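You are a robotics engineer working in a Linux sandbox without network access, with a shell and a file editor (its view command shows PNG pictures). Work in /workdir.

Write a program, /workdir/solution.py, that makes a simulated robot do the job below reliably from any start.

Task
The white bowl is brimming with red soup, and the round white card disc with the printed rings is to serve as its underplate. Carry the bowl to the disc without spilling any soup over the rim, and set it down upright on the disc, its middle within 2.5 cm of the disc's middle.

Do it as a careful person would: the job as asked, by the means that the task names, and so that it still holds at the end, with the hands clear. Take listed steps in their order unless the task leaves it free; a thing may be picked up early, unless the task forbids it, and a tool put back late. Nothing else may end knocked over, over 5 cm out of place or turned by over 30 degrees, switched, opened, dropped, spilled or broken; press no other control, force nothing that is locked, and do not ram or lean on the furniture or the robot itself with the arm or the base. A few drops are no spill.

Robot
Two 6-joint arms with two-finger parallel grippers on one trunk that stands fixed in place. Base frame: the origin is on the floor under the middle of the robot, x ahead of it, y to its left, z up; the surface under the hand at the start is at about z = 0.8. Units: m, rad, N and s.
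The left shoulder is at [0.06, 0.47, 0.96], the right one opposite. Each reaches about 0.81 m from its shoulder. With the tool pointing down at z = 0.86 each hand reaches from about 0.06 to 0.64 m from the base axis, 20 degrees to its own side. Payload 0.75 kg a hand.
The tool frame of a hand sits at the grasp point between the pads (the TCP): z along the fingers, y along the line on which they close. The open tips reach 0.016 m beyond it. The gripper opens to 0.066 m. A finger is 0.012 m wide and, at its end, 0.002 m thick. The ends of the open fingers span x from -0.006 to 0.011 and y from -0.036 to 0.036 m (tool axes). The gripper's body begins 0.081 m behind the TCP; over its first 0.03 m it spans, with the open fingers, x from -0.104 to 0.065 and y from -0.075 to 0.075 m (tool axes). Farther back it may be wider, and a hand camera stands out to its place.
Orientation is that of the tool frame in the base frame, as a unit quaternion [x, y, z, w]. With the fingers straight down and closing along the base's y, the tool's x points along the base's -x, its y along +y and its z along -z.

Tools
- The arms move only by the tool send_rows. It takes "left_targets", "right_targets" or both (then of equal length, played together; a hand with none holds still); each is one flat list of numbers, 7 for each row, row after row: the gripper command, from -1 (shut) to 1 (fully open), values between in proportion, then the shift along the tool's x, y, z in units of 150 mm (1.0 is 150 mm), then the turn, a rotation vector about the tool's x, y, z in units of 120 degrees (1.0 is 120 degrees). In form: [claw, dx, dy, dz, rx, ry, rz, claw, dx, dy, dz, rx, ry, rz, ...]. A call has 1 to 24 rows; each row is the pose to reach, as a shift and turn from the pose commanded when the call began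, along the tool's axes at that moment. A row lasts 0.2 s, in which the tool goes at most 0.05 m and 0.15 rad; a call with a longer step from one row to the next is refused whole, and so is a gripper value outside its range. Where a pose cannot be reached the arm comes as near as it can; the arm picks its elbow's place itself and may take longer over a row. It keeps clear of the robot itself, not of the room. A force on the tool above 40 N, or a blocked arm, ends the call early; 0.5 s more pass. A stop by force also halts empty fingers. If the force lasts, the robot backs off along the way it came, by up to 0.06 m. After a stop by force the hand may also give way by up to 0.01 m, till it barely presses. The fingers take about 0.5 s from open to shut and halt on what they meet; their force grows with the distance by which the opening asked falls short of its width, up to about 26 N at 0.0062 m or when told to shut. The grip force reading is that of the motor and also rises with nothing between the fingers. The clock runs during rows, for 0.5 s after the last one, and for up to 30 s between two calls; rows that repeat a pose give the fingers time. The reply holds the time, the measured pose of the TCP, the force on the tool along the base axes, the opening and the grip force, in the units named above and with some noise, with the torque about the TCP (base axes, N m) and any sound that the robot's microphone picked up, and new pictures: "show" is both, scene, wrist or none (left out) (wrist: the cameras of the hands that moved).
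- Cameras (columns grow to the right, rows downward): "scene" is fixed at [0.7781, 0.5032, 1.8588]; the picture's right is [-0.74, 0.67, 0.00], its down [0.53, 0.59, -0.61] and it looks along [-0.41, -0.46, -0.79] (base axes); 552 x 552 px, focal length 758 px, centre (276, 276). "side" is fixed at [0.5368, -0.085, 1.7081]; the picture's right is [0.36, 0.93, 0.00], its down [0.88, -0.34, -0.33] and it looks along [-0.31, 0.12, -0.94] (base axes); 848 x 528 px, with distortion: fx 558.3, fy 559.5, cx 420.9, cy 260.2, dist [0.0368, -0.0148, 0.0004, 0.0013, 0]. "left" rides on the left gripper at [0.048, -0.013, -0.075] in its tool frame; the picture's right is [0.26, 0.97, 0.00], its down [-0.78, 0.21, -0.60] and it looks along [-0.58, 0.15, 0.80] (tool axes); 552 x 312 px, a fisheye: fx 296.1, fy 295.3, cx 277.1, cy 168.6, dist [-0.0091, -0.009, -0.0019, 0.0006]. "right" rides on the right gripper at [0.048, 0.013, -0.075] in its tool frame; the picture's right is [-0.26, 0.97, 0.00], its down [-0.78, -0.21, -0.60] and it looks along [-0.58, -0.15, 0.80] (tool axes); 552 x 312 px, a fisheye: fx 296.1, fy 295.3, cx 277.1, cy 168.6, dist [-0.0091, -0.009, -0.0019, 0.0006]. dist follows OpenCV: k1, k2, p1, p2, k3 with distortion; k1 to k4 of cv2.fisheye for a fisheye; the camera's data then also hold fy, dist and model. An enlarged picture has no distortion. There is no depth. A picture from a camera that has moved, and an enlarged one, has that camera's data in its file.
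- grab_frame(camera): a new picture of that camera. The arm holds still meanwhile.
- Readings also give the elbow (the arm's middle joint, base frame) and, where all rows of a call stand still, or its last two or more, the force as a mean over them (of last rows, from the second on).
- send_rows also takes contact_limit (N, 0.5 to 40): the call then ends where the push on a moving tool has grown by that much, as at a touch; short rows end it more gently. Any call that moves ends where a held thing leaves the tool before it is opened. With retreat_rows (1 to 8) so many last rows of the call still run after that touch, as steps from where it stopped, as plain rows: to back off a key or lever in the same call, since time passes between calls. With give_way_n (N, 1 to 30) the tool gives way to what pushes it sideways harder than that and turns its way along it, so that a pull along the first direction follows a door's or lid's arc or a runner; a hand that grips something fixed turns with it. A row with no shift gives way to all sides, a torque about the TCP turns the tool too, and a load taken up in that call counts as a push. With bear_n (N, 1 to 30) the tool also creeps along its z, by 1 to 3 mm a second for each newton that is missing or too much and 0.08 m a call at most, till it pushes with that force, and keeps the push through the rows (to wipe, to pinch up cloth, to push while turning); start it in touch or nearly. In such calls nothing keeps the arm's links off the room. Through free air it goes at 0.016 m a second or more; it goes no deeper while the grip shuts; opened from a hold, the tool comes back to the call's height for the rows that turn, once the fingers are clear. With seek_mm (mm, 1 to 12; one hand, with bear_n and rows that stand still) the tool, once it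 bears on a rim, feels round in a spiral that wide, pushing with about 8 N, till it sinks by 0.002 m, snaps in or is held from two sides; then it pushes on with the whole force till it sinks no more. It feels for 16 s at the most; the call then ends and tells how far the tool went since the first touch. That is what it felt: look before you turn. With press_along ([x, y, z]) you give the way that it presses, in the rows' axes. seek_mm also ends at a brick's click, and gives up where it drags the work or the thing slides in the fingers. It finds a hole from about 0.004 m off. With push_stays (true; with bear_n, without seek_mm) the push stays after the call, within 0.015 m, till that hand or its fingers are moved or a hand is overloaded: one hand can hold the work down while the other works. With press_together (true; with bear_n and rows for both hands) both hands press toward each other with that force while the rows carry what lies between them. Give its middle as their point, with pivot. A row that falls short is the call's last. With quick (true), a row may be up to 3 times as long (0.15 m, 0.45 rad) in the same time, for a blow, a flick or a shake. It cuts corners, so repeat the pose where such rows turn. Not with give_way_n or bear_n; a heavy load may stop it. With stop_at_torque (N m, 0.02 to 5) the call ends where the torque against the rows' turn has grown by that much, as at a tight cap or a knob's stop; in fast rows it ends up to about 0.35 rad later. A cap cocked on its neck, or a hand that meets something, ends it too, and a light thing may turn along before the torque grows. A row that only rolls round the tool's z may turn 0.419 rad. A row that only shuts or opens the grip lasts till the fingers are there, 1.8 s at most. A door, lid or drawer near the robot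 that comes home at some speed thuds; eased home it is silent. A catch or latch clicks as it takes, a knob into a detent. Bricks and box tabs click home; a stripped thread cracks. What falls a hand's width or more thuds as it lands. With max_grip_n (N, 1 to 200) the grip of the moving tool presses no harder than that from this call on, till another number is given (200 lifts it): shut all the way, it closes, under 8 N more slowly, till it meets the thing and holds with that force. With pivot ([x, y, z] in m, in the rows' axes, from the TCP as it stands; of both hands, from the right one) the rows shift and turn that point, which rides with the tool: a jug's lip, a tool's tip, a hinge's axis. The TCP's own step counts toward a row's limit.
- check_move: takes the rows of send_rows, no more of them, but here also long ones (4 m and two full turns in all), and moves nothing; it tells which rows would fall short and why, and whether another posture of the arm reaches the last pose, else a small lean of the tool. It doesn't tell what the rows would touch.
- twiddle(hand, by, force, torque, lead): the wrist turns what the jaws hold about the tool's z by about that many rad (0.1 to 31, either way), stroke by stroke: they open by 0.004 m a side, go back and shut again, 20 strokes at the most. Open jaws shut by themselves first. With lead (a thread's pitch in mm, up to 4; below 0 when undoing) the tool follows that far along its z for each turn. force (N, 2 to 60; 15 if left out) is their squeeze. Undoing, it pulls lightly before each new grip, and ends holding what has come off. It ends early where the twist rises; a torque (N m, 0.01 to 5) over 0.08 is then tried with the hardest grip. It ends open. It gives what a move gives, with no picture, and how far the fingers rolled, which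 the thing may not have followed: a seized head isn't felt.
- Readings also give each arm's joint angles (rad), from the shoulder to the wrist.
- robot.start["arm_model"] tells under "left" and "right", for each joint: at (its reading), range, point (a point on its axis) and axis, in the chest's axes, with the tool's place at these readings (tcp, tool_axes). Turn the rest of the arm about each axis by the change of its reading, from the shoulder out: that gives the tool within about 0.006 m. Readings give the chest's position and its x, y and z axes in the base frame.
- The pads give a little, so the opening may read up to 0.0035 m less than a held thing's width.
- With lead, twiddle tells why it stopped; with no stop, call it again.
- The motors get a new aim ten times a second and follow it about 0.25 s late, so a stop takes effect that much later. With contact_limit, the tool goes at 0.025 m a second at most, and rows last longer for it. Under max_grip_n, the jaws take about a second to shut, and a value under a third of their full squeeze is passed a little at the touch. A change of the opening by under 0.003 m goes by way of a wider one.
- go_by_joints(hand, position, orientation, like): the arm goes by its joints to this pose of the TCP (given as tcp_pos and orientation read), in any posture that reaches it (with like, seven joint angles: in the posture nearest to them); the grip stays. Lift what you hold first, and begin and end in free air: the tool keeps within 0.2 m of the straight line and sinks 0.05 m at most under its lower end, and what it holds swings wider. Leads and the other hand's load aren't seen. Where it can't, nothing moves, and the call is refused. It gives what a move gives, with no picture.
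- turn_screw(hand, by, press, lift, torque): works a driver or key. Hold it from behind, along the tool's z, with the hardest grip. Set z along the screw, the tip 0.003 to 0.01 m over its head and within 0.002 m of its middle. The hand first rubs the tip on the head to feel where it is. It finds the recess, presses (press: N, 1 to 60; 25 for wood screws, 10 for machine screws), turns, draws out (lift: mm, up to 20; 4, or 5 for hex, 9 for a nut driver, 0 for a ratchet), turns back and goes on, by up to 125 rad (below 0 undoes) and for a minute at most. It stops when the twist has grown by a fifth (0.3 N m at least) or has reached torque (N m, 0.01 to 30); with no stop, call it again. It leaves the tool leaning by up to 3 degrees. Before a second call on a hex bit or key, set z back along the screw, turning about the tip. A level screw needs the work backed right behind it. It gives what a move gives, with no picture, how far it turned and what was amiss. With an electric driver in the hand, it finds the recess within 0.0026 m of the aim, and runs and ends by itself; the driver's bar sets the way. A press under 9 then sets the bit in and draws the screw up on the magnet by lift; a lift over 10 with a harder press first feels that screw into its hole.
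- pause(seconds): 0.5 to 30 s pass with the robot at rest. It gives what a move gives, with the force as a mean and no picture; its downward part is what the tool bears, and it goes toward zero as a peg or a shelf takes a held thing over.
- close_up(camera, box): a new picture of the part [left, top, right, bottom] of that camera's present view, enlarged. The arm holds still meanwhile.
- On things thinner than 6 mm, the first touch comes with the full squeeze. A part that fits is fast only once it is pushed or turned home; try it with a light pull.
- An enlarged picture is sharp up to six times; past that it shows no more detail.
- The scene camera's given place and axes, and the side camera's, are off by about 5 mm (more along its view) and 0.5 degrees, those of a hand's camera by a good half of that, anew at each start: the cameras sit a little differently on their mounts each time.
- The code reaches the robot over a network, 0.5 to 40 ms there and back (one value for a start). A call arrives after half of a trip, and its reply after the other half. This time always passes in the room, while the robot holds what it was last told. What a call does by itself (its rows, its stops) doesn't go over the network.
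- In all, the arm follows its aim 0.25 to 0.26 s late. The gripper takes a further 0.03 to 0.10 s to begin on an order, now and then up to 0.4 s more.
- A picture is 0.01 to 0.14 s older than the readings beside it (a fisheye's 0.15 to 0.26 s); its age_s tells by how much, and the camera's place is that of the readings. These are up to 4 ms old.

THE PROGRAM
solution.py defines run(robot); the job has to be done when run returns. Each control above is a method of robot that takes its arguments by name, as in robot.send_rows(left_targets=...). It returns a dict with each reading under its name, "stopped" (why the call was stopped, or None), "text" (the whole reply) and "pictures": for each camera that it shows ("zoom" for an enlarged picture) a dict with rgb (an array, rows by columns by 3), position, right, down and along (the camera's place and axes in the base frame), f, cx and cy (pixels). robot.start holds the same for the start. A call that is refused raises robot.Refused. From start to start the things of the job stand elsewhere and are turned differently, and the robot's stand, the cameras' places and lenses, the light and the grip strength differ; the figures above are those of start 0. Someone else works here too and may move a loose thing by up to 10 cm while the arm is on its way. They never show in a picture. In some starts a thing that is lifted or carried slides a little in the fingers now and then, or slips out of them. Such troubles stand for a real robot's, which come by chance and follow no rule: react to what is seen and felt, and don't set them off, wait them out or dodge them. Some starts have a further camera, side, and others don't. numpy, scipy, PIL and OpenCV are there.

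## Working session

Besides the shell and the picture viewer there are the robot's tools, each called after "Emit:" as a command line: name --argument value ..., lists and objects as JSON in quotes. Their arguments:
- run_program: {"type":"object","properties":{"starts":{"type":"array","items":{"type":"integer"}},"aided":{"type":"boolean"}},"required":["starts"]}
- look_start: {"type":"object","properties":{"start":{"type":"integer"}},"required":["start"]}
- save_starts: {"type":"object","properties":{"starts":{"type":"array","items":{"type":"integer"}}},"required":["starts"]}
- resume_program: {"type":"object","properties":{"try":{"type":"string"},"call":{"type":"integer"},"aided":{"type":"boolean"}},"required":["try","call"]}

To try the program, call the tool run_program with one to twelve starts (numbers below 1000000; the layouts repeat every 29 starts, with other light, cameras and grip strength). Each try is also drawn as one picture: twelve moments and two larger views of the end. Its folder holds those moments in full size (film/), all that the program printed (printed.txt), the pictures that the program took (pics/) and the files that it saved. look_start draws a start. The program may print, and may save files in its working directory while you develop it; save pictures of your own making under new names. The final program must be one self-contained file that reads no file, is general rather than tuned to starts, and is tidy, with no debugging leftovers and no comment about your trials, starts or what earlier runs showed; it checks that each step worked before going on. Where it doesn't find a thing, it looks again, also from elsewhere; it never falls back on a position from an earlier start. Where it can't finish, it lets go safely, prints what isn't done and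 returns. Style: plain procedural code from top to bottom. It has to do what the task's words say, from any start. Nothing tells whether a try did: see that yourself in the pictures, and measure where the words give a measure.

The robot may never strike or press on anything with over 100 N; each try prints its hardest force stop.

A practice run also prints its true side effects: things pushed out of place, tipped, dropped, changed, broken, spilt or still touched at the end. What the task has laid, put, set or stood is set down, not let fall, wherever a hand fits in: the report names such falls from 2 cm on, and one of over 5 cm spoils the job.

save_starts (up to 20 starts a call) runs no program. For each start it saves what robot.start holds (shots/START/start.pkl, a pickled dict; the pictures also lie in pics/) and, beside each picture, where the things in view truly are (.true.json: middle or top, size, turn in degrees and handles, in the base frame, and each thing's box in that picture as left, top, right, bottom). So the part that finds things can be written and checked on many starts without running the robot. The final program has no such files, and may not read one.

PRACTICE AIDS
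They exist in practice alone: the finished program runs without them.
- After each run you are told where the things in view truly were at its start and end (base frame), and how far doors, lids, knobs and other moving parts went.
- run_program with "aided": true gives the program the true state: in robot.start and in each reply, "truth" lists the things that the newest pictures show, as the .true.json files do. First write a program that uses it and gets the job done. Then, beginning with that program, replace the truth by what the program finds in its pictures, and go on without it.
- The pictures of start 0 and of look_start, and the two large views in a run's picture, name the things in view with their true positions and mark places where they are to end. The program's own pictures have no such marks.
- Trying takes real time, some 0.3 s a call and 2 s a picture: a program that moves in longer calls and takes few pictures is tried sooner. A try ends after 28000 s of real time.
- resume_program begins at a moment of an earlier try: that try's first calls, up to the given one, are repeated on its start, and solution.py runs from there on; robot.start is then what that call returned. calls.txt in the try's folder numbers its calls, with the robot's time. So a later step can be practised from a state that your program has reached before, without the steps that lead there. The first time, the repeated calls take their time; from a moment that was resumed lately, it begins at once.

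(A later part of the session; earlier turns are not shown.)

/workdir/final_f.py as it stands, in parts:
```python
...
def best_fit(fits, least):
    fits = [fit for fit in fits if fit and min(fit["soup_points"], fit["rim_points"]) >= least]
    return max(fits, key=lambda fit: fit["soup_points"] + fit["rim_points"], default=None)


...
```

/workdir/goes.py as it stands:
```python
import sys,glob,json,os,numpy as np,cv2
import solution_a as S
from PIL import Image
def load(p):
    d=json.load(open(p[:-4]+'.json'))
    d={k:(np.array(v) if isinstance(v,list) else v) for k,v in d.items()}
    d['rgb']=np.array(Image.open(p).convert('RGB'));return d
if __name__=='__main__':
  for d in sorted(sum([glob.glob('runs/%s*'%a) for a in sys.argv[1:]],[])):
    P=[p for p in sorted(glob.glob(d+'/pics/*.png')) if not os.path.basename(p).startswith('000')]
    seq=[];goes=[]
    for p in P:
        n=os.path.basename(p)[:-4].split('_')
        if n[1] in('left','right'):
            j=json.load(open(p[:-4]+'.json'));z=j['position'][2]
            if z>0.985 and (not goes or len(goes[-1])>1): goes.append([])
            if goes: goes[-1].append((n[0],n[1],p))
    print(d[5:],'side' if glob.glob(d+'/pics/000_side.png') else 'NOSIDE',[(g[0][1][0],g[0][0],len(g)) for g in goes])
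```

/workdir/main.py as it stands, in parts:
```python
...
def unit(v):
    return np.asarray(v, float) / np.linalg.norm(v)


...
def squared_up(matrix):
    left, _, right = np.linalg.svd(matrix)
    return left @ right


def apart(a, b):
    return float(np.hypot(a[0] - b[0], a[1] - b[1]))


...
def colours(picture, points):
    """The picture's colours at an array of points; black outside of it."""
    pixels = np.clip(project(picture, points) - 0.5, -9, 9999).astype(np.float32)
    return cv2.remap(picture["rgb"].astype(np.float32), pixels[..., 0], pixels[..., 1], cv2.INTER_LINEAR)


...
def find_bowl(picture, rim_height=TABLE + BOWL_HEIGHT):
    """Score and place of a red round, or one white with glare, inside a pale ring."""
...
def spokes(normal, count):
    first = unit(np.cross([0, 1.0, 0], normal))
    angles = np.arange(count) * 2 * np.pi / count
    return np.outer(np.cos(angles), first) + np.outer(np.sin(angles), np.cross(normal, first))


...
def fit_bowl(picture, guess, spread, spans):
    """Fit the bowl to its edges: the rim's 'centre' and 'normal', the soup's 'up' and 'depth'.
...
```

View /workdir/v/h180.png

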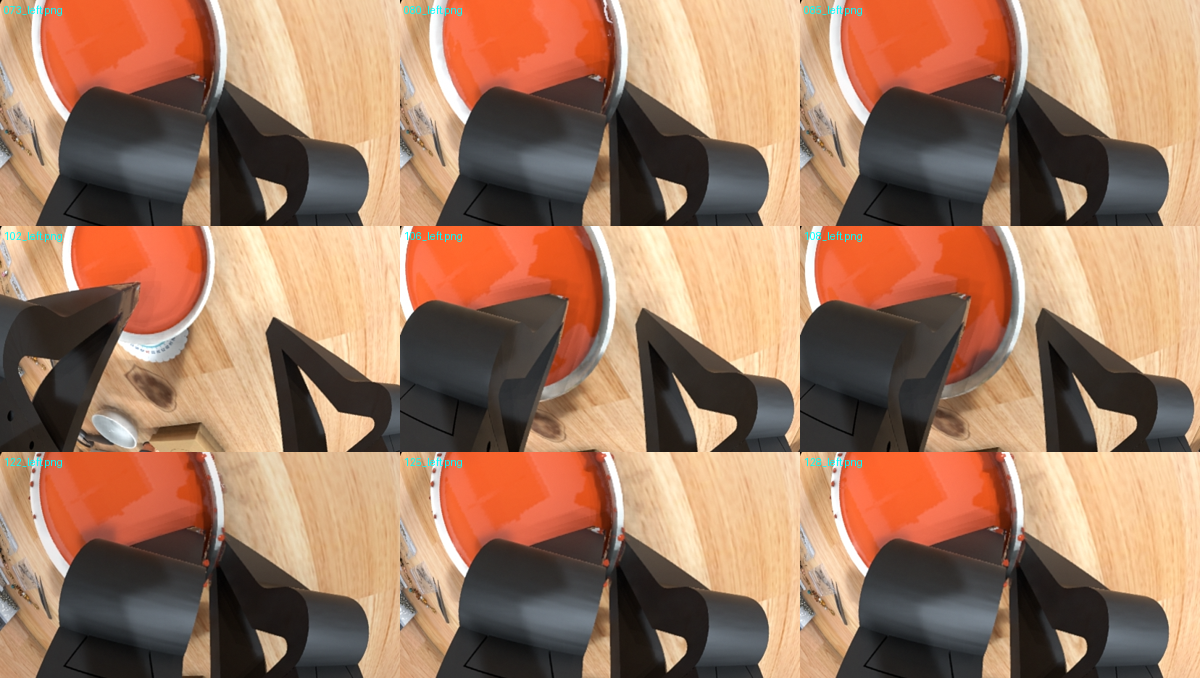

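```bash
cd /workdir && cat > drops.py <<'EOF'
# droplets on the rim, seen by the hand camera: before the squeeze, after it, and at the end of each go
import sys,glob,os,pickle,numpy as np,final_f as S
from goes import load
from multiprocessing import Pool
MOUNT={'left':([0.048,-0.013,-0.075],[[0.26,0.97,0],[-0.78,0.21,-0.60],[-0.58,0.15,0.80]]),'right':([0.048,0.013,-0.075],[[-0.26,0.97,0],[-0.78,-0.21,-0.60],[-0.58,-0.15,0.80]])}
def tool(P,side):
    A=np.stack([P['right'],P['down'],P['along']],1);R=S.squared_up(A@np.array(MOUNT[side][1]))
    return P['position']-R@MOUNT[side][0],R
def count(P,f):
    w=S.spokes(f['normal'],720);c=S.colours(P,(f['centre']+w*0.0590)[None])[0]+1
    red=(c[:,0]>70)&(c[:,2]<0.5*c[:,0])&(c[:,1]<0.55*c[:,0]);white=(c[:,2]>70)&(c[:,2]>0.7*c[:,0])
    e=np.flatnonzero(np.diff(np.r_[0,red,0].astype(int)));n=0
    for a,b in zip(e[::2],e[1::2]): n+=(2<=b-a<=14) and white[max(a-6,0):a].any() and white[b:b+6].any()
    return int(n)
def fit(P,gs):
    return S.best_fit([S.fit_bowl(P,g,(0.015,0.06,0.03,2e-4),(0.016,0.008,0.004,0.002)) for g in gs],12)
def one(d):
    ps=[p for p in sorted(glob.glob(d+'/pics/*.png')) if p.endswith(('left.png','right.png')) and '/000_' not in p]
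    goes=[];out=[]
    for p in ps:
        P=load(p);P['n']=int(os.path.basename(p).split('_')[0]);P['side']=p.split('_')[-1][:-4]
        if P['position'][2]>0.985: goes.append([])
        if goes: goes[-1].append(P)
    for g in goes:
        k=next((i for i in range(2,len(g)) if g[i]['n']-g[i-1]['n']>=11),None)
        if k is None: continue
        flat=lambda c:{'centre':c,'normal':S.UP,'up':S.UP,'depth':S.SOUP_DEPTH}
        f=None
        for P in g[:k]:
            f=fit(P,([f] if f else [])+[flat(S.find_bowl(P)[1])]) or f
        if not f: continue
        a=g[k-1];b=g[k];f2=fit(b,[f]+[{**f,'centre':f['centre']+0.008*S.unit(np.r_[(f['centre']-a['position'])[:2],0])*s} for s in(1,-1)])
        if not f2: continue
        t,R=tool(a,a['side']);t2,R2=tool(b,b['side'])
        z=g[-1];t3,R3=tool(z,z['side']);f3=fit(z,[{**f2,'centre':t3+R3@R2.T@(f2['centre']-t2),'normal':R3@R2.T@f2['normal'],'up':R3@R2.T@f2['up']}])
        sg=np.array([1,1 if a['side']=='left' else -1,1])
        out.append(dict(run=d[5:],n=a['n'],side=a['side'][0],drops=(count(a,f),count(b,f2),count(z,f3) if f3 else -1),seat=R.T@(f['centre']-t)*sg*1e3,normal=np.degrees(R.T@f['normal']*sg),seat2=R2.T@(f2['centre']-t2)*sg*1e3,
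                        moved=R.T@(f2['centre']-f['centre'])*sg*1e3,hand=R.T@(t2-t)*sg*1e3,tilt=np.degrees(R2.T@(f2['normal']-f2['up'])*sg),tries=k-2,reach=S.apart(f['centre'],(0.06,0.47*sg[1]))))
    return out
if __name__=='__main__':
    D=[d for d in sorted(sum([glob.glob('runs/%s*'%a) for a in sys.argv[2:]],[])) if d!='runs/049_start151']
    pickle.dump(sum(Pool(2).map(one,D,1),[]),open(sys.argv[1],'wb'))
EOF
cat > drops2.py <<'EOF'
import sys,pickle,numpy as np
A=pickle.load(open(sys.argv[1],'rb'));print(len(A),'goes')
sq=[a for a in A if a['drops'][1]-a['drops'][0]>=3];la=[a for a in A if a['drops'][2]-a['drops'][1]>=3]
print('new droplets in the squeeze',len(sq),' later in the go',len(la),[a['run'] for a in la])
for a in sq: print(a['run'],a['n'],a['side'],a['drops'],'seat',a['seat'].round(1),'lean %.1f'%a['normal'][1],'moved',a['moved'].round(0),'reach %.2f'%a['reach'])
rest=[a for a in A if a not in sq] if False else [a for a in A if a['drops'][1]-a['drops'][0]<3]
for k in('seat','normal','moved','hand'): print(k,'clean',np.mean([a[k] for a in rest],0).round(1),np.std([a[k] for a in rest],0).round(1),'wet',np.mean([a[k] for a in sq],0).round(1) if sq else '')
EOF
OMP_NUM_THREADS=1 OPENBLAS_NUM_THREADS=1 timeout 570 python3 drops.py drops.pkl 042_ 043_ 044_ 046_ 049_ 052_ 053_ && python3 drops2.py drops.pkl
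```

```text
129 goes
new droplets in the squeeze 0  later in the go 0 []
seat clean [  2.5 -54.1  -0.6] [1.2 1.2 1.3] wet 
normal clean [  0.2  -6.9 -56.9] [0.4 1.  0.1] wet 
moved clean [-0.1 -0.8 -0. ] [2.8 2.5 1. ] wet 
hand clean [0.1 0.2 2.4] [1.6 1.3 2.2] wet 
```

```bash
cd /workdir && python3 - <<'EOF'
import pickle,numpy as np,drops as D,final_f as S,cv2
from goes import load
A=pickle.load(open('drops.pkl','rb'))
print([(a['n'],a['drops']) for a in A if '180' in a['run']], np.bincount([a['drops'][1] for a in A]))
T=[]
for n in(108,122,128):
    P=load('runs/053_start180/pics/%03d_left.png'%n)
    f=D.fit(P,[{'centre':np.array(c),'normal':S.UP,'up':S.UP,'depth':0.0056} for c in([.451,.111,.85],[.444,.106,.85])])
    w=S.spokes(f['normal'],720);r=np.linspace(0.054,0.064,40)
    T.append(S.colours(P,f['centre']+r[:,None,None]*w[None]));print(n,f['soup_points'],f['rim_points'],D.count(P,f))
cv2.imwrite('v/rim.png',cv2.resize(np.vstack(T),None,fx=1.7,fy=2)[...,::-1])
EOF
```

```text
[(15, (0, 0, 0)), (108, (0, 0, 1))] [129]
108 45 43 0
122 33 38 0
128 38 42 1[ WARN:0@0.749] global loadsave.cpp:1063 imwrite_ Unsupported depth image for selected encoder is fallbacked to CV_8U.
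```

View /workdir/v/rim.png

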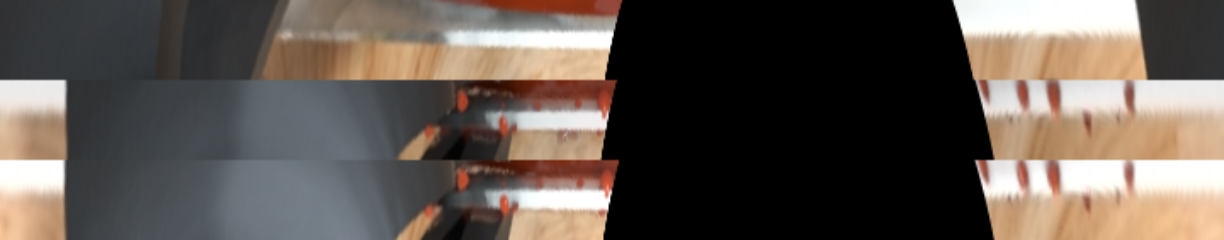

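```bash
cd /workdir && python3 - <<'EOF'
s=open('drops.py').read()
a=s.index('def count(');b=s.index('def fit(')
s=s[:a]+'''def count(P,f):
    from scipy import ndimage as N
    w=S.spokes(f['normal'],720);r=np.linspace(0.0560,0.0598,14)
    c=S.colours(P,f['centre']+r[:,None,None]*w[None])+4
    q=np.log(c[...,0]/c[...,1]);base=N.grey_opening(q,size=(1,17),mode='wrap')
    bright=N.grey_closing(c[...,2],size=(1,17),mode='wrap')
    blob=(q-base>0.16)&(base<0.12)&(bright>90)&(c[...,0]>70)
    L,n=N.label(blob)
    return int((np.bincount(L.ravel())[1:]>=6).sum())
'''+s[b:]
open('drops.py','w').write(s)
EOF
sed -i 's/>=3/>=2/g; s/<3\]/<2]/g' drops2.py
OMP_NUM_THREADS=1 OPENBLAS_NUM_THREADS=1 timeout 570 python3 drops.py drops.pkl 042_ 043_ 044_ 046_ 049_ 052_ 053_ && python3 drops2.py drops.pkl
```

```text
129 goes
new droplets in the squeeze 3  later in the go 5 ['044_start155', '044_start155', '044_start155', '046_start145', '049_start153']
042_start115 23 l (0, 6, 4) seat [  3.1 -53.3   1.3] lean -9.1 moved [-0. -0.  1.] reach 0.66
046_start145 95 l (4, 7, 6) seat [  3.4 -53.3  -0.9] lean -6.8 moved [-1. -5.  2.] reach 0.57
053_start180 108 l (0, 7, 8) seat [  3.6 -54.2   0.6] lean -6.6 moved [ 3. -1.  0.] reach 0.53
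seat clean [  2.5 -54.2  -0.6] [1.3 1.2 1.3] wet [  3.3 -53.6   0.3]
normal clean [  0.2  -6.9 -56.9] [0.4 0.9 0.1] wet [  0.2  -7.5 -56.8]
moved clean [-0.1 -0.8 -0.1] [2.8 2.5 1. ] wet [ 0.3 -1.9  1. ]
hand clean [0.1 0.2 2.5] [1.6 1.3 2.1] wet [-0.3 -0.2  0. ]
```

```bash
cd /workdir && python3 - <<'EOF'
import re
for d in('053_start180','042_start115','046_start145','053_start176'):
    L=[l.split() for l in open('runs/%s/calls.txt'%d)]
    i=0
    while i<len(L):
        j=i
        while j<len(L) and L[j][3]=='send_rows': j+=1
        if j-i in(10,11) and 0.7<float(L[j-3][1])-float(L[j-4][1])<1.1 and float(L[j-1][1])-float(L[j-2][1])<1.1:
            print(d,'calls',L[i][0],'-',L[j-1][0],[round(float(L[k][1])-float(L[k-1][1]),1) for k in range(i,j)])
        i=j+1
EOF
cat > probe.py <<'EOF'
import time
def run(robot):
    r = robot.start
    for s in ("left", "right"):
        if s + "_opening" in r: print(s, r[s + "_opening"], r[s + "_finger_force"], r[s + "_tcp_pos"])
    for i in range(4):
        robot.grab_frame(camera="left"); time.sleep(0.09)
EOF
```

```text
053_start180 calls 13 - 23 [1.1, 1.6, 3.3, 2.6, 0.9, 0.9, 1.0, 0.9, 1.0, 0.9, 0.9]
053_start180 calls 91 - 100 [1.7, 2.1, 4.7, 1.0, 0.9, 0.9, 1.0, 0.9, 1.0, 0.9]
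042_start115 calls 20 - 29 [1.3, 2.1, 3.7, 1.0, 0.9, 1.0, 0.9, 1.0, 0.9, 1.0]
046_start145 calls 15 - 24 [1.1, 1.5, 4.5, 1.0, 0.9, 0.9, 1.0, 0.9, 0.9, 1.0]
046_start145 calls 83 - 92 [2.4, 2.7, 4.5, 0.9, 1.0, 0.9, 0.9, 0.9, 1.0, 0.9]
053_start176 calls 18 - 27 [1.2, 2.0, 4.7, 0.9, 1.0, 0.9, 0.9, 0.9, 0.9, 1.0]
```

```bash
cd /workdir && cp probe.py solution.py && echo ok
```

```text
ok
```

Emit:
resume_program --try "runs/053_start180" --call 92

```text
start 180: the program ran to its end; ended at 118 s after 4 calls; force stops 0; side effects: bead bowl is still touched; picture: runs/054_start180/film.png
truly, at the start (base frame, m): bead bowl middle [0.37, 0.014, 0.826], turned 68.0 degrees; braiding disc middle [0.5, 0.17, 0.801], turned -128.0 degrees; gift box lid middle [0.545, 0.355, 0.824], turned -86.0 degrees; gift box middle [0.545, 0.355, 0.815], turned -86.0 degrees; spray bottle trigger middle [0.342, 0.625, 1.025], turned to -0.0 degrees (shut 0.0, open 20.0); crimp bead packet middle [0.695, -0.046, 0.802], turned -90.0 degrees; crimp tube packet middle [0.703, 0.032, 0.804], turned -90.0 degrees; spray bottle middle [0.305, 0.625, 0.935], turned 180.0 degrees; eye pin bag middle [0.717, -0.108, 0.801], turned -90.0 degrees; dip dish middle [0.655, 0.3, 0.815], turned -90.0 degrees; drop earring middle [0.72, -0.021, 0.806], turned -90.0 degrees; copper wire reel middle [0.64, 0.385, 0.81], turned -90.0 degrees; toggle bar middle [0.731, -0.051, 0.802], turned -90.0 degrees; eye pin bag zip middle [0.738, -0.11, 0.801], turned to -0.0 degrees (shut 0.0, open 80.0); dark bracelet last link middle [0.745, -0.067, 0.802], turned to -0.0 degrees (shut 0.0, open 100.0); silver bangle middle [0.545, 0.53, 0.804], turned -90.0 degrees
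truly, at the end (base frame, m): bead bowl middle [0.455, 0.115, 0.827], turned 74.0 degrees; braiding disc middle [0.503, 0.168, 0.801], turned -127.0 degrees; gift box lid middle [0.545, 0.355, 0.824], turned -86.0 degrees; gift box middle [0.545, 0.355, 0.815], turned -86.0 degrees; dip dish middle [0.655, 0.3, 0.815], turned -90.0 degrees; head pin middle [0.713, 0.112, 0.803], turned -90.0 degrees; head pin middle [0.712, 0.102, 0.802], turned -90.0 degrees; head pin middle [0.715, 0.107, 0.803], turned -90.0 degrees; head pin middle [0.715, 0.104, 0.803], turned -90.0 degrees; tweezers middle [0.712, 0.157, 0.803], turned -90.0 degrees; tweezer leg middle [0.723, 0.159, 0.803], turned to -0.0 degrees (shut 0.0, open 8.0); crimp tube packet middle [0.703, 0.032, 0.804], turned -90.0 degrees; head pin bag middle [0.731, 0.105, 0.803], turned -90.0 degrees; copper wire reel middle [0.64, 0.385, 0.81], turned -90.0 degrees; crimp bead packet middle [0.695, -0.046, 0.802], turned -90.0 degrees; ear wire middle [0.744, 0.056, 0.8], turned -90.0 degrees
truly, parts that move: spray bottle trigger turns from 0 (shut) to 20 (open) degrees: -0 at the start, -0 to -0 on the way, -0 at the end; eye pin bag zip turns from 0 (shut) to 80 (open) degrees: -0 at the start, -0 to -0 on the way, -0 at the end; dark bracelet last link turns from 0 (shut) to 100 (open) degrees: -0 at the start, -0 to -0 on the way, -0 at the end; tweezer leg turns from 0 (shut) to 8 (open) degrees: -0 at the start, -0 to -0 on the way, -0 at the end; head pin bag zip turns from 0 (shut) to 80 (open) degrees: -0 at the start, -0 to -0 on the way, -0 at the end; amber bracelet first link turns from 0 (shut) to 100 (open) degrees: -0 at the start, -0 to -0 on the way, -0 at the end
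left 0.0054 4.3 [0.4162, 0.1483, 0.8478]
right 0.0661 0.1 [0.3257, -0.423, 1.1034]
```

Emit:
resume_program --try "runs/053_start180" --call 93

```text
start 180: the program ran to its end; ended at 123 s after 4 calls; force stops 0; side effects: bead bowl is still touched; picture: runs/055_start180/film.png
truly, at the start (base frame, m): bead bowl middle [0.37, 0.014, 0.826], turned 68.0 degrees; braiding disc middle [0.5, 0.17, 0.801], turned -128.0 degrees; gift box lid middle [0.545, 0.355, 0.824], turned -86.0 degrees; gift box middle [0.545, 0.355, 0.815], turned -86.0 degrees; spray bottle trigger middle [0.342, 0.625, 1.025], turned to -0.0 degrees (shut 0.0, open 20.0); crimp bead packet middle [0.695, -0.046, 0.802], turned -90.0 degrees; crimp tube packet middle [0.703, 0.032, 0.804], turned -90.0 degrees; spray bottle middle [0.305, 0.625, 0.935], turned 180.0 degrees; eye pin bag middle [0.717, -0.108, 0.801], turned -90.0 degrees; dip dish middle [0.655, 0.3, 0.815], turned -90.0 degrees; drop earring middle [0.72, -0.021, 0.806], turned -90.0 degrees; copper wire reel middle [0.64, 0.385, 0.81], turned -90.0 degrees; toggle bar middle [0.731, -0.051, 0.802], turned -90.0 degrees; eye pin bag zip middle [0.738, -0.11, 0.801], turned to -0.0 degrees (shut 0.0, open 80.0); dark bracelet last link middle [0.745, -0.067, 0.802], turned to -0.0 degrees (shut 0.0, open 100.0); silver bangle middle [0.545, 0.53, 0.804], turned -90.0 degrees
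truly, at the end (base frame, m): bead bowl middle [0.456, 0.114, 0.826], turned 73.0 degrees; braiding disc middle [0.504, 0.168, 0.801], turned -128.0 degrees; gift box lid middle [0.545, 0.355, 0.824], turned -86.0 degrees; gift box middle [0.545, 0.355, 0.815], turned -86.0 degrees; dip dish middle [0.655, 0.3, 0.815], turned -90.0 degrees; tweezers middle [0.712, 0.157, 0.803], turned -90.0 degrees; tweezer leg middle [0.723, 0.159, 0.803], turned to -0.0 degrees (shut 0.0, open 8.0); crimp tube packet middle [0.703, 0.032, 0.804], turned -90.0 degrees; head pin bag middle [0.731, 0.105, 0.803], turned -90.0 degrees; copper wire reel middle [0.64, 0.385, 0.81], turned -90.0 degrees; crimp bead packet middle [0.695, -0.046, 0.802], turned -90.0 degrees; drop earring middle [0.72, -0.021, 0.806], turned -90.0 degrees; head pin bag zip middle [0.764, 0.101, 0.803], turned to -0.0 degrees (shut 0.0, open 80.0); ear wire middle [0.743, 0.02, 0.8], turned -90.0 degrees; crystal bead earring middle [0.748, -0.001, 0.802], turned -90.0 degrees; amber bracelet first link middle [0.78, 0.16, 0.801], turned to -0.0 degrees (shut 0.0, open 100.0)
truly, parts that move: spray bottle trigger turns from 0 (shut) to 20 (open) degrees: -0 at the start, -0 to -0 on the way, -0 at the end; eye pin bag zip turns from 0 (shut) to 80 (open) degrees: -0 at the start, -0 to -0 on the way, -0 at the end; dark bracelet last link turns from 0 (shut) to 100 (open) degrees: -0 at the start, -0 to -0 on the way, -0 at the end; tweezer leg turns from 0 (shut) to 8 (open) degrees: -0 at the start, -0 to -0 on the way, -0 at the end; head pin bag zip turns from 0 (shut) to 80 (open) degrees: -0 at the start, -0 to -0 on the way, -0 at the end; amber bracelet first link turns from 0 (shut) to 100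 (open) degrees: -0 at the start, -0 to -0 on the way, -0 at the end
left 0.0039 4.4 [0.415, 0.1479, 0.847]
right 0.0661 0.0 [0.3258, -0.4234, 1.1034]
```

Emit:
resume_program --try "runs/053_start180" --call 96

```text
start 180: the program ran to its end; ended at 126 s after 4 calls; force stops 0; side effects: bead bowl is still touched; picture: runs/056_start180/film.png
truly, at the start (base frame, m): bead bowl middle [0.37, 0.014, 0.826], turned 68.0 degrees; braiding disc middle [0.5, 0.17, 0.801], turned -128.0 degrees; gift box lid middle [0.545, 0.355, 0.824], turned -86.0 degrees; gift box middle [0.545, 0.355, 0.815], turned -86.0 degrees; spray bottle trigger middle [0.342, 0.625, 1.025], turned to -0.0 degrees (shut 0.0, open 20.0); crimp bead packet middle [0.695, -0.046, 0.802], turned -90.0 degrees; crimp tube packet middle [0.703, 0.032, 0.804], turned -90.0 degrees; spray bottle middle [0.305, 0.625, 0.935], turned 180.0 degrees; eye pin bag middle [0.717, -0.108, 0.801], turned -90.0 degrees; dip dish middle [0.655, 0.3, 0.815], turned -90.0 degrees; drop earring middle [0.72, -0.021, 0.806], turned -90.0 degrees; copper wire reel middle [0.64, 0.385, 0.81], turned -90.0 degrees; toggle bar middle [0.731, -0.051, 0.802], turned -90.0 degrees; eye pin bag zip middle [0.738, -0.11, 0.801], turned to -0.0 degrees (shut 0.0, open 80.0); dark bracelet last link middle [0.745, -0.067, 0.802], turned to -0.0 degrees (shut 0.0, open 100.0); silver bangle middle [0.545, 0.53, 0.804], turned -90.0 degrees
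truly, at the end (base frame, m): bead bowl middle [0.456, 0.114, 0.826], turned 74.0 degrees; braiding disc middle [0.504, 0.168, 0.801], turned -128.0 degrees; gift box lid middle [0.545, 0.355, 0.824], turned -86.0 degrees; gift box middle [0.545, 0.355, 0.815], turned -86.0 degrees; dip dish middle [0.655, 0.3, 0.815], turned -90.0 degrees; head pin middle [0.713, 0.112, 0.803], turned -90.0 degrees; head pin middle [0.715, 0.107, 0.803], turned -90.0 degrees; head pin middle [0.715, 0.104, 0.803], turned -90.0 degrees; tweezers middle [0.712, 0.157, 0.803], turned -90.0 degrees; tweezer leg middle [0.723, 0.159, 0.803], turned to -0.0 degrees (shut 0.0, open 8.0); crimp tube packet middle [0.703, 0.032, 0.804], turned -90.0 degrees; head pin bag middle [0.731, 0.105, 0.803], turned -90.0 degrees; copper wire reel middle [0.64, 0.385, 0.81], turned -90.0 degrees; crimp bead packet middle [0.695, -0.046, 0.802], turned -90.0 degrees; drop earring middle [0.72, -0.021, 0.806], turned -90.0 degrees; ear wire middle [0.745, 0.036, 0.8], turned -90.0 degrees
truly, parts that move: spray bottle trigger turns from 0 (shut) to 20 (open) degrees: -0 at the start, -0 to -0 on the way, -0 at the end; eye pin bag zip turns from 0 (shut) to 80 (open) degrees: -0 at the start, -0 to -0 on the way, -0 at the end; dark bracelet last link turns from 0 (shut) to 100 (open) degrees: -0 at the start, -0 to -0 on the way, -0 at the end; tweezer leg turns from 0 (shut) to 8 (open) degrees: -0 at the start, -0 to -0 on the way, -0 at the end; head pin bag zip turns from 0 (shut) to 80 (open) degrees: -0 at the start, -0 to -0 on the way, -0 at the end
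left 0.0039 9.7 [0.4146, 0.1481, 0.8468]
right 0.0661 0.1 [0.3257, -0.423, 1.1034]
```

```bash
cd /workdir && cp final_f.py solution.py && cat > pr.py <<'EOF'
import sys,glob,numpy as np,drops as D,final_f as S
from goes import load
for d in sorted(sum([glob.glob('runs/%s*'%a) for a in sys.argv[1:]],[])):
    o=[]
    for p in sorted(glob.glob(d+'/pics/*_left.png'))[-4:]:
        P=load(p);f=D.fit(P,[{'centre':np.array(c),'normal':S.UP,'up':S.UP,'depth':0.0056} for c in([.451,.111,.85],[.444,.106,.85])])
        o.append('?' if not f else '%d drops c%s tilt%s'%(D.count(P,f),(f['centre']*1e3).round().astype(int),np.degrees(f['normal']-f['up'])[:2].round(1)))
    print(d[5:],*o,sep=' | ')
EOF
python3 pr.py 054_ 055_ 056_
```

```text
054_start180 | 8 drops c[452 110 850] tilt[-1.  -1.2] | 9 drops c[452 110 850] tilt[-0.3 -2. ] | 9 drops c[452 110 850] tilt[-2.  -0.2] | 9 drops c[452 110 850] tilt[-1.2 -1.1]
055_start180 | 6 drops c[451 109 850] tilt[-1.9 -0.8] | 7 drops c[451 112 851] tilt[-2.  -1.3] | 6 drops c[451 108 849] tilt[-1.8 -1.1] | 6 drops c[451 108 849] tilt[-1.7 -1.1]
056_start180 | 6 drops c[451 109 850] tilt[-1.9 -1. ] | 6 drops c[451 109 850] tilt[-1.9 -1.1] | 7 drops c[451 109 850] tilt[-1.8 -1.1] | 6 drops c[451 109 850] tilt[-1.8 -1. ]
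```

```bash
cd /workdir && cmp solution.py final_f.py && echo same && wc -l solution.py && python3 -m py_compile solution.py && echo compiled && ls -d */ | tail -20
```

```text
same
807 solution.py
compiled
__pycache__/
pics/
runs/
shots/
start0/
v/
```

```bash
cd /workdir && sed -n 1,420p solution.py
```

```text
"""Carry a brimming bowl of soup to a ringed card disc and set it down on it.

The fixed cameras find bowl and disc. One hand pinches the bowl's wall, carries it
low and slowly, and keeps it level by the soup's edge as its own camera sees it.
Where no one arm reaches both places, the bowl is set down on the way and the
other hand takes it on.
"""
import cv2
import numpy as np
from scipy.ndimage import gaussian_filter1d
from scipy.optimize import least_squares
from scipy.spatial.transform import Rotation

UP = np.array([0.0, 0.0, 1.0])
FINGERS_DOWN = np.diag([-1.0, 1.0, -1.0])
TABLE = 0.8

# The bowl, the soup and the disc (m).
BOWL_HEIGHT = 0.051
RIM_OUTER = 0.0600
RIM_INNER = 0.0577
RIM_ROUNDING = 0.0011     # the rim is widest this far under its top
WALL_SLOPE = 0.52         # radius lost for each metre down the inside
SOUP_DEPTH = 0.0057       # the soup's edge under the rim
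DISC_TOP = TABLE + 0.002

# The pinch on the wall.
FLARE = np.radians(16)    # the wall leans out by this much, and so do the fingers
PINCH_RADIUS = 0.056
PINCH_DEPTH = 0.022       # finger tips under the rim
LEAN = np.radians(9)      # at the first touch the fingers stand this much steeper than the wall
PAD = np.array([0.003, 0.0, 0.005])   # from the TCP to the middle of the pads' hold, in tool axes
WRIST = 0.2               # from the wrist's centre to the TCP

# The arms. Reaches are from the shoulder to the bowl's middle, seen from above.
JOINTS = [0, 1, 3, 4, 5, 6]
SHOULDER, ELBOW = 1, 2
LAG = np.radians([[-0.2, -1.45, -0.35, -0.2, -0.6, -0.3],    # a joint trails its command by this
                  [0.2, 0.65, 0.35, 0.2, 0.0, 0.3]])         # as its angle falls, and as it grows
LOADED_LAG = np.radians([0, -0.6, -0.4, 0, 0, 0])            # and by this more with the bowl
SLACK = np.radians(1.2)   # a stretched arm's shoulder bears neither way this far from sinking
OVERSHOOT = np.radians(1.7)   # more than a stretched arm's elbow strays from its command
LEAST_BEND = 0.2          # the elbow is never quite straight
EASY_REACH = 0.62
LOW_REACH = 0.657         # farther out the arm goes in arches, which take the bowl up high
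UPRIGHT_REACH = 0.684     # farther out the fingers cannot stand steeper than the wall
FULL_REACH = 0.703

# The carry: high enough to clear the disc, and so low and slow that a slipping bowl
# lands before it tips far and is not stopped with a jolt.
CARRY_HEIGHT = 0.008
CARRY_STEP = 0.04
CARRY_SPEED = 0.011
ARCH_SPEED = 0.025

# The table as seen from above.
CELL = 0.002
GRID_X = np.arange(0.12, 0.86, CELL)
GRID_Y = np.arange(-0.56, 0.56, CELL)
SURE_SCORE = 0.36         # a place that scores less is not taken for the bowl or the disc
MOST_GUESSES = 3          # so often may one camera shift a half-hidden disc


# ---------------------------------------------------------------- geometry

def unit(v):
    return np.asarray(v, float) / np.linalg.norm(v)


def turn(vector):
    return Rotation.from_rotvec(vector).as_matrix()


def turn_vector(matrix):
    return Rotation.from_matrix(matrix).as_rotvec()


def between(a, b):
    """Rotation vector that takes the unit vector a to b."""
    axis = np.cross(a, b)
    size = np.linalg.norm(axis)
    return axis * np.arctan2(size, a @ b) / max(size, 1e-12)


def squared_up(matrix):
    left, _, right = np.linalg.svd(matrix)
    return left @ right


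def apart(a, b):
    return float(np.hypot(a[0] - b[0], a[1] - b[1]))


def bearing(origin, point):
    return np.arctan2(point[1] - origin[1], point[0] - origin[0])


# ---------------------------------------------------------------- the arms

def new_hand(robot, side):
    """An arm's model and state."""
    start = robot.start
    model = start["arm_model"][side]
    axes, origin = np.array(start["chest axes"]).T, np.array(start["chest position"])
    angles = np.array(model["at"])[JOINTS]
    points = np.array(model["point"])[JOINTS] @ axes.T + origin
    rotation = squared_up(axes @ np.array(model["tool_axes"]).T)
    position = axes @ model["tcp"] + origin
    limits = np.array(model["range"])[JOINTS]
    limits[ELBOW, 0] = LEAST_BEND
    return {
        "robot": robot, "side": side, "sign": 1 if side == "left" else -1,
        "home": (angles, position, rotation), "points": points, "shoulder": points[SHOULDER],
        "axes": np.array([unit(axes @ model["axis"][j]) for j in JOINTS]),
        "range": limits,
        "angles": angles, "command": angles, "lag": LAG.copy(),
        "position": position, "rotation": rotation, "claw": 1.0, "reply": start,
        "loaded": False, "stops": 0, "in_sight": False,
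    }


def forward(hand, angles):
    """Position, rotation and Jacobian of the tool at these joint angles."""
    home, position, rotation = hand["home"]
    moved, shift, axes, points = np.eye(3), np.zeros(3), [], []
    for axis, point, change in zip(hand["axes"], hand["points"], angles - home):
        axes.append(moved @ axis)
        points.append(moved @ point + shift)
        joint = turn(axis * change)
        shift = shift + moved @ (point - joint @ point)
        moved = moved @ joint
    position = moved @ position + shift
    jacobian = np.vstack([np.cross(axes, position - np.array(points)).T, np.array(axes).T])
    return position, moved @ rotation, jacobian


def inverse(hand, position, rotation, angles):
    """The joint angles next to the given ones that bring the tool nearest to a pose."""
    low, high = hand["range"].T
    for _ in range(60):
        at, turned, jacobian = forward(hand, angles)
        error = np.r_[position - at, turn_vector(rotation @ turned.T)]
        step = np.linalg.lstsq(jacobian, error, rcond=1e-4)[0]
        free = np.where(step < 0, angles > low, angles < high)
        step = np.linalg.lstsq(jacobian * free, error, rcond=1e-4)[0]
        size = np.abs(step).max()
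        if size < 1e-6:
            break
        angles = np.clip(angles + step * min(1, 0.3 / size), low, high)
    return angles


def with_rotation(hand, angles, rotation):
    """The same place of the wrist, with the tool turned to this rotation."""
    position, turned, _ = forward(hand, angles)
    return inverse(hand, position + WRIST * (rotation - turned)[:, 2], rotation, angles)


def play(hand, commands, claw=None, **options):
    """Send joint commands as rows and read where the arm has got to. False if it did not get through them."""
    side = hand["side"]
    hand["claw"] = hand["claw"] if claw is None else claw
    origin, axes, _ = forward(hand, hand["command"])
    rows = []
    for command in commands:
        position, rotation, _ = forward(hand, command)
        rows += [hand["claw"], *(axes.T @ (position - origin) / 0.15),
                 *(turn_vector(axes.T @ rotation) / np.radians(120))]
    options[side + "_targets"] = [float(value) for value in rows]
    try:
        reply = hand["reply"] = hand["robot"].send_rows(**{"show": "none", **options})
    except hand["robot"].Refused as refusal:
        print("A move was refused:", refusal)
        hand["command"] = hand["angles"]
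        return False
    hand["position"] = np.array(reply[side + "_tcp_pos"])
    hand["rotation"] = Rotation.from_quat(reply[side + "_orientation"]).as_matrix()
    hand["angles"] = inverse(hand, hand["position"], hand["rotation"],
                             np.array(reply[side + "_joint angles"])[JOINTS])
    done = not reply["stopped"] and "out of reach" not in reply["text"]
    hand["command"] = commands[-1] if done else hand["angles"]
    return done


def stretched(hand, angles):
    """Whether the arm is so straight that the friction of shoulder and elbow, when they work
    against each other, reads as a force large enough to stop it."""
    return angles[ELBOW] < np.radians(56 if hand["loaded"] else 42)


def sweep(hand, goal, speed, way=None):
    """Go to joint angles in one smooth stroke, with the joints' friction taken up first.
    'way' makes shoulder and elbow both bear up (-1) or down (+1), moving or not,
    but for the resting shoulder of a stretched arm, which goes slack."""
    begin = hand["angles"]
    change = goal - begin
    ways = np.sign(change) * (np.abs(change) > np.radians([0.08, 0.12, 0.12, 0.1, 0.1, 0.1]))
    far = stretched(hand, np.minimum(begin, goal))
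    slack = far and not ways[SHOULDER]
    if way:
        ways[[SHOULDER, ELBOW]] = 0 if slack else way, way
    poses = [forward(hand, begin + share * change) for share in np.linspace(0, 1, 9)]
    length = 8 * max(np.linalg.norm(a[0] - b[0]) for a, b in zip(poses, poses[1:]))
    angle = 8 * max(np.linalg.norm(turn_vector(a[1] @ b[1].T)) for a, b in zip(poses, poses[1:]))
    count = max(4, int(np.ceil(max(length, angle / 3) / speed / 0.2)))
    if count > 21:
        return sweep(hand, begin + change / 2, speed, way) and sweep(hand, goal, speed, way)

    before = hand["command"] - begin
    row, joint = (ways > 0).astype(int), np.arange(6)
    lag = np.where(ways != 0, hand["lag"][row, joint], before)
    if slack:
        lag[SHOULDER] = hand["lag"][1, SHOULDER] - SLACK
    commands = [begin + (before + lag) / 2, begin + lag]
    commands += [begin + lag + change * (1 - np.cos(np.pi * i / count)) / 2 for i in range(1, count + 1)]
    if not play(hand, commands + commands[-1:]):
        hand["lag"] = LAG + LOADED_LAG * hand["loaded"]
        hand["stops"] += 1
        return False

    surprise = np.clip((hand["command"] - hand["angles"] - lag) * (ways != 0), -0.02, 0.02)
    hand["lag"][row, joint] += surprise
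    if not (far and way):
        hand["lag"][1 - row, joint] += surprise * np.where(joint == SHOULDER, 0.3, 0.6)
    hand["lag"] = np.array([np.minimum(*hand["lag"]), np.maximum(*hand["lag"])])
    return True


def strains(hand, goal):
    """Whether shoulder and elbow would work against each other in a stretched arm."""
    change = goal - hand["angles"]
    return change[SHOULDER] * change[ELBOW] < 0 and stretched(hand, np.minimum(hand["angles"], goal))


def travel(hand, goal, speed):
    """Go to joint angles; a stretched arm goes in an arch, its two big joints first up and then down."""
    if not strains(hand, goal):
        return sweep(hand, goal, speed)
    middle = (hand["angles"] + goal) / 2
    if abs(goal[ELBOW] - hand["angles"][ELBOW]) > np.radians(25):
        return travel(hand, middle, speed) and travel(hand, goal, speed)
    halfway = forward(hand, middle)[1]
    middle[[SHOULDER, ELBOW]] = np.minimum(hand["angles"], goal)[[SHOULDER, ELBOW]] - [0, OVERSHOOT]
    return sweep(hand, with_rotation(hand, middle, halfway), speed, -1) and sweep(hand, goal, speed, 1)


def glide(hand, position, rotation, speed):
    return travel(hand, inverse(hand, position, rotation, hand["angles"]), speed)


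def set_opening(hand, opening, rows=1, **options):
    play(hand, [hand["command"]] * rows, claw=min(opening / 0.033 - 1, 1.0), **options)
    return hand["reply"][hand["side"] + "_opening"]


def park(hand):
    """Take the hand up and to its own side, fingers down."""
    if abs(hand["position"][1]) > 0.5:
        glide(hand, np.r_[hand["position"][:2], 1.2], hand["rotation"], 0.12)
    place = np.array([0.33, 0.42 * hand["sign"], 1.1])
    for _ in range(3):
        if np.linalg.norm(hand["position"] - place) > 0.02:
            glide(hand, place, FINGERS_DOWN, 0.13)


# ---------------------------------------------------------------- pictures

def project(picture, points):
    """Pixel places of points given in the base frame."""
    rays = points - picture["position"]
    x, y, z = rays @ picture["right"], rays @ picture["down"], rays @ picture["along"]
    if picture.get("model") == "fisheye":
        radius = np.hypot(x, y) + 1e-12
        angle = np.minimum(np.arctan2(radius, z), 1.4)
        scale = angle * np.polyval([*picture["dist"][::-1], 1], angle ** 2) / radius
        u, v = x * scale, y * scale
    else:
        u, v = x / np.maximum(z, 1e-3), y / np.maximum(z, 1e-3)
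        if picture.get("model"):
            k1, k2, p1, p2, k3 = picture["dist"]
            square = np.minimum(u * u + v * v, 1.5)
            scale = np.polyval([k3, k2, k1, 1], square)
            u, v = (u * scale + 2 * p1 * u * v + p2 * (square + 2 * u * u),
                    v * scale + p1 * (square + 2 * v * v) + 2 * p2 * u * v)
    return np.stack([picture["cx"] + picture["f"] * u,
                     picture["cy"] + picture.get("fy", picture["f"]) * v], -1)


def colours(picture, points):
    """The picture's colours at an array of points; black outside of it."""
    pixels = np.clip(project(picture, points) - 0.5, -9, 9999).astype(np.float32)
    return cv2.remap(picture["rgb"].astype(np.float32), pixels[..., 0], pixels[..., 1], cv2.INTER_LINEAR)


def grab(robot, camera):
    return robot.grab_frame(camera=camera)["pictures"][camera]


def plan_view(picture, height, in_shade=False):
    """A level plane seen from above: where it is redder and where paler than the wood (in shade too,
    if asked), and where it shows at all, neither outside the picture nor behind the dark arms."""
    points = np.stack(np.broadcast_arrays(GRID_X[:, None], GRID_Y[None, :], height), -1)
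    rgb = colours(picture, points)
    shown = (rgb.max(2) > 0) & ((points - picture["position"]) @ picture["along"] > 0.02)
    tone = np.log(rgb + 4)
    wood = shown & (tone[..., 0] > tone[..., 2] + 0.1) & (tone[..., 0] < tone[..., 1] + 0.6)
    tone -= np.median(tone[wood], 0) if wood.any() else 10
    red = np.clip((tone[..., 0] - tone[..., 1] - 0.15) / 0.25, 0, 1)
    pale = np.clip((tone[..., 2] - tone[..., 0] - 0.08) / 0.25, 0, 1)
    if not in_shade:
        pale *= np.clip((tone[..., 1] + 0.8) / 0.3, 0, 1)
    return red, pale, shown & (tone.max(2) > -0.85), points


def ring(values, shown, inner, outer):
    """Mean of the values on a ring round each cell; it fades where little of the ring shows."""
    steps = np.arange(-40, 41) * CELL
    radius = np.hypot(steps[:, None], steps)
    kernel = np.clip((outer - radius) / CELL + 0.5, 0, 1) * np.clip((radius - inner) / CELL + 0.5, 0, 1)
    total, share = (cv2.filter2D(layer.astype(np.float32), -1, kernel / kernel.sum(),
                                 borderType=cv2.BORDER_CONSTANT) for layer in (values * shown, shown))
    return total / np.maximum(share, 0.6)


def best_place(scores, points):
    """The highest score and the middle of its peak."""
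    top = np.unravel_index(scores.argmax(), scores.shape)
    near = np.linalg.norm(points - points[top], axis=2) < 0.007
    weights = np.maximum(scores[near] - 0.85 * scores[top], 0) + 1e-9
    return float(scores[top]), np.average(points[near], 0, weights)


def find_bowl(picture, rim_height=TABLE + BOWL_HEIGHT):
    """Score and place of a red round, or one white with glare, inside a pale ring."""
    red, pale, shown, points = plan_view(picture, rim_height)
    filled = ring(np.maximum(red, 0.6 * pale), shown, -1, 0.050)
    soup_edge = ring(red, shown, 0.042, 0.051) - ring(red, shown, 0.059, 0.068)
    rim = ring(pale, shown, 0.054, 0.061) - 0.7 * ring(pale, shown, 0.068, 0.078)
    some_red = 0.7 + 0.3 * np.minimum(10 * ring(red, shown, -1, 0.056), 1)
    return best_place(filled * (soup_edge + rim) / 2 * some_red, points)


def behind_bowl(picture, points, rim):
    """Which points of the table the bowl with this rim middle hides."""
    eye = picture["position"]
    hidden = np.zeros(points.shape[:2], bool)
    for drop, radius in ((0, 0.064), (0.012, 0.060), (0.025, 0.055), (0.038, 0.046), (0.049, 0.035)):
        crossing = eye + (points - eye) * (eye[2] - rim[2] + drop) / (eye[2] - points[..., 2:])
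        hidden |= np.linalg.norm(crossing[..., :2] - rim[:2], axis=2) < radius
    return hidden


def find_disc(picture, rim=None):
    """Score and place of a pale round of the disc's size with a yellow-ringed hole in it."""
    _, pale, shown, points = plan_view(picture, DISC_TOP)
    if rim is not None:
        shown &= ~behind_bowl(picture, points, rim)
    hole = ring(pale, shown, 0.017, 0.027) - ring(pale, shown, -1, 0.015)
    edge = ring(pale, shown, 0.028, 0.045) - ring(pale, shown, 0.048, 0.060)
    return best_place(np.maximum(hole, 0) * np.maximum(edge, 0) * ring(1 - pale, shown, -1, 0.015), points)


def pale_ground(picture, rim, disc):
    """Where the table looks pale though neither disc nor bowl is there, as wood does in a glare."""
    _, pale, shown, points = plan_view(picture, DISC_TOP)
    ground = shown & (pale > 0.3) & (np.linalg.norm(points - disc, axis=2) > 0.05)
    return ground if rim is None else ground & ~behind_bowl(picture, points, rim)


def follow_disc(picture, sight, clear_view):
    """A new place for a disc whose middle the bowl hides, if the part that shows calls for one.
    A grey arm can pass for card in the shade, so faint signs count only in a clear view."""
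    _, pale, shown, points = plan_view(picture, DISC_TOP, in_shade=clear_view)
    shown &= ~behind_bowl(picture, points, sight["bowl"]) & ~(sight["pale ground"] & (pale > 0.5))
    fit = ring((pale - 0.5) * shown, np.ones_like(shown), 0.016, 0.045).ravel()
    distance = np.linalg.norm(points - sight["disc"], axis=2).ravel()
    scores = np.where(distance < 0.06, fit - 0.5 * distance, -1)
    top = scores.argmax()
    gain = scores[top] - scores[distance.argmin()]
    plain = gain > 0.03 and fit[top] > 0.04
    faint = gain > 0.012 and distance[top] < 0.035
    return points.reshape(-1, 3)[top] if plain or (faint and clear_view) else None


def spokes(normal, count):
    first = unit(np.cross([0, 1.0, 0], normal))
    angles = np.arange(count) * 2 * np.pi / count
    return np.outer(np.cos(angles), first) + np.outer(np.sin(angles), np.cross(normal, first))


def rim_edges(picture, bowl, span):
    """Rays to the red-to-white and the white-to-table edges within a span of where they should be."""
    centre, normal = bowl["centre"], bowl["normal"]
    ways = spokes(normal, 120)
    eye = picture["position"] - centre
    slant = (ways @ eye - RIM_INNER) / (eye @ normal)
    wall = np.maximum(bowl["depth"] + RIM_INNER * (ways @ bowl["up"]), 0) * (WALL_SLOPE - slant)
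    offsets = np.arange(-span - 0.003, span + 0.003, 1e-4)
    row, column = np.arange(len(ways))[:, None], np.arange(len(offsets))
    edges = []
    for inner, radius in ((True, RIM_INNER - np.maximum(wall, 0)),
                          (False, np.maximum(RIM_INNER, RIM_OUTER + RIM_ROUNDING * slant))):
        points = centre + ways[:, None] * (radius[:, None] + offsets)[..., None]
        rgb = colours(picture, points) + 1
        pixels = np.linalg.norm(project(picture, points[:, 0]) - project(picture, points[:, -1]), axis=1)
        gap = np.clip(2 * len(offsets) / np.maximum(pixels, 1), 6, 22).astype(int)[:, None]
        inside = rgb[row, np.maximum(column - gap, 0)]
        outside = rgb[row, np.minimum(column + gap, len(offsets) - 1)]
        pale_in, pale_out = inside[..., 2] / inside[..., 0], outside[..., 2] / outside[..., 0]
        if inner:
            slope = gaussian_filter1d(rgb[..., 1] + rgb[..., 2], 3, axis=1, order=1)
            fits = (inside[..., 0] > 60) & (inside[..., 1] < 0.68 * inside[..., 0]) & (outside[..., 2] > 60)
            fits &= (pale_out > np.maximum(pale_in + 0.22, 0.55)) & ((wall > 0.0015) | (wall < 0))[:, None]
        else:
            slope = -gaussian_filter1d(rgb[..., 2], 3, axis=1, order=1)
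            fits = (inside[..., 2] > 70) & (pale_in > 0.66) & (pale_out < pale_in - 0.1)
            fits &= (outside[..., 0] > 55) & (outside[..., 1] > 0.45 * outside[..., 0])
        fits &= (np.abs(offsets) < span) & (slope >= np.roll(slope, 1, 1)) & (slope >= np.roll(slope, -1, 1))
        strength = slope * fits
        edges.append(points[row[:, 0], strength.argmax(1)][strength.max(1) > 0.3] - picture["position"])
```

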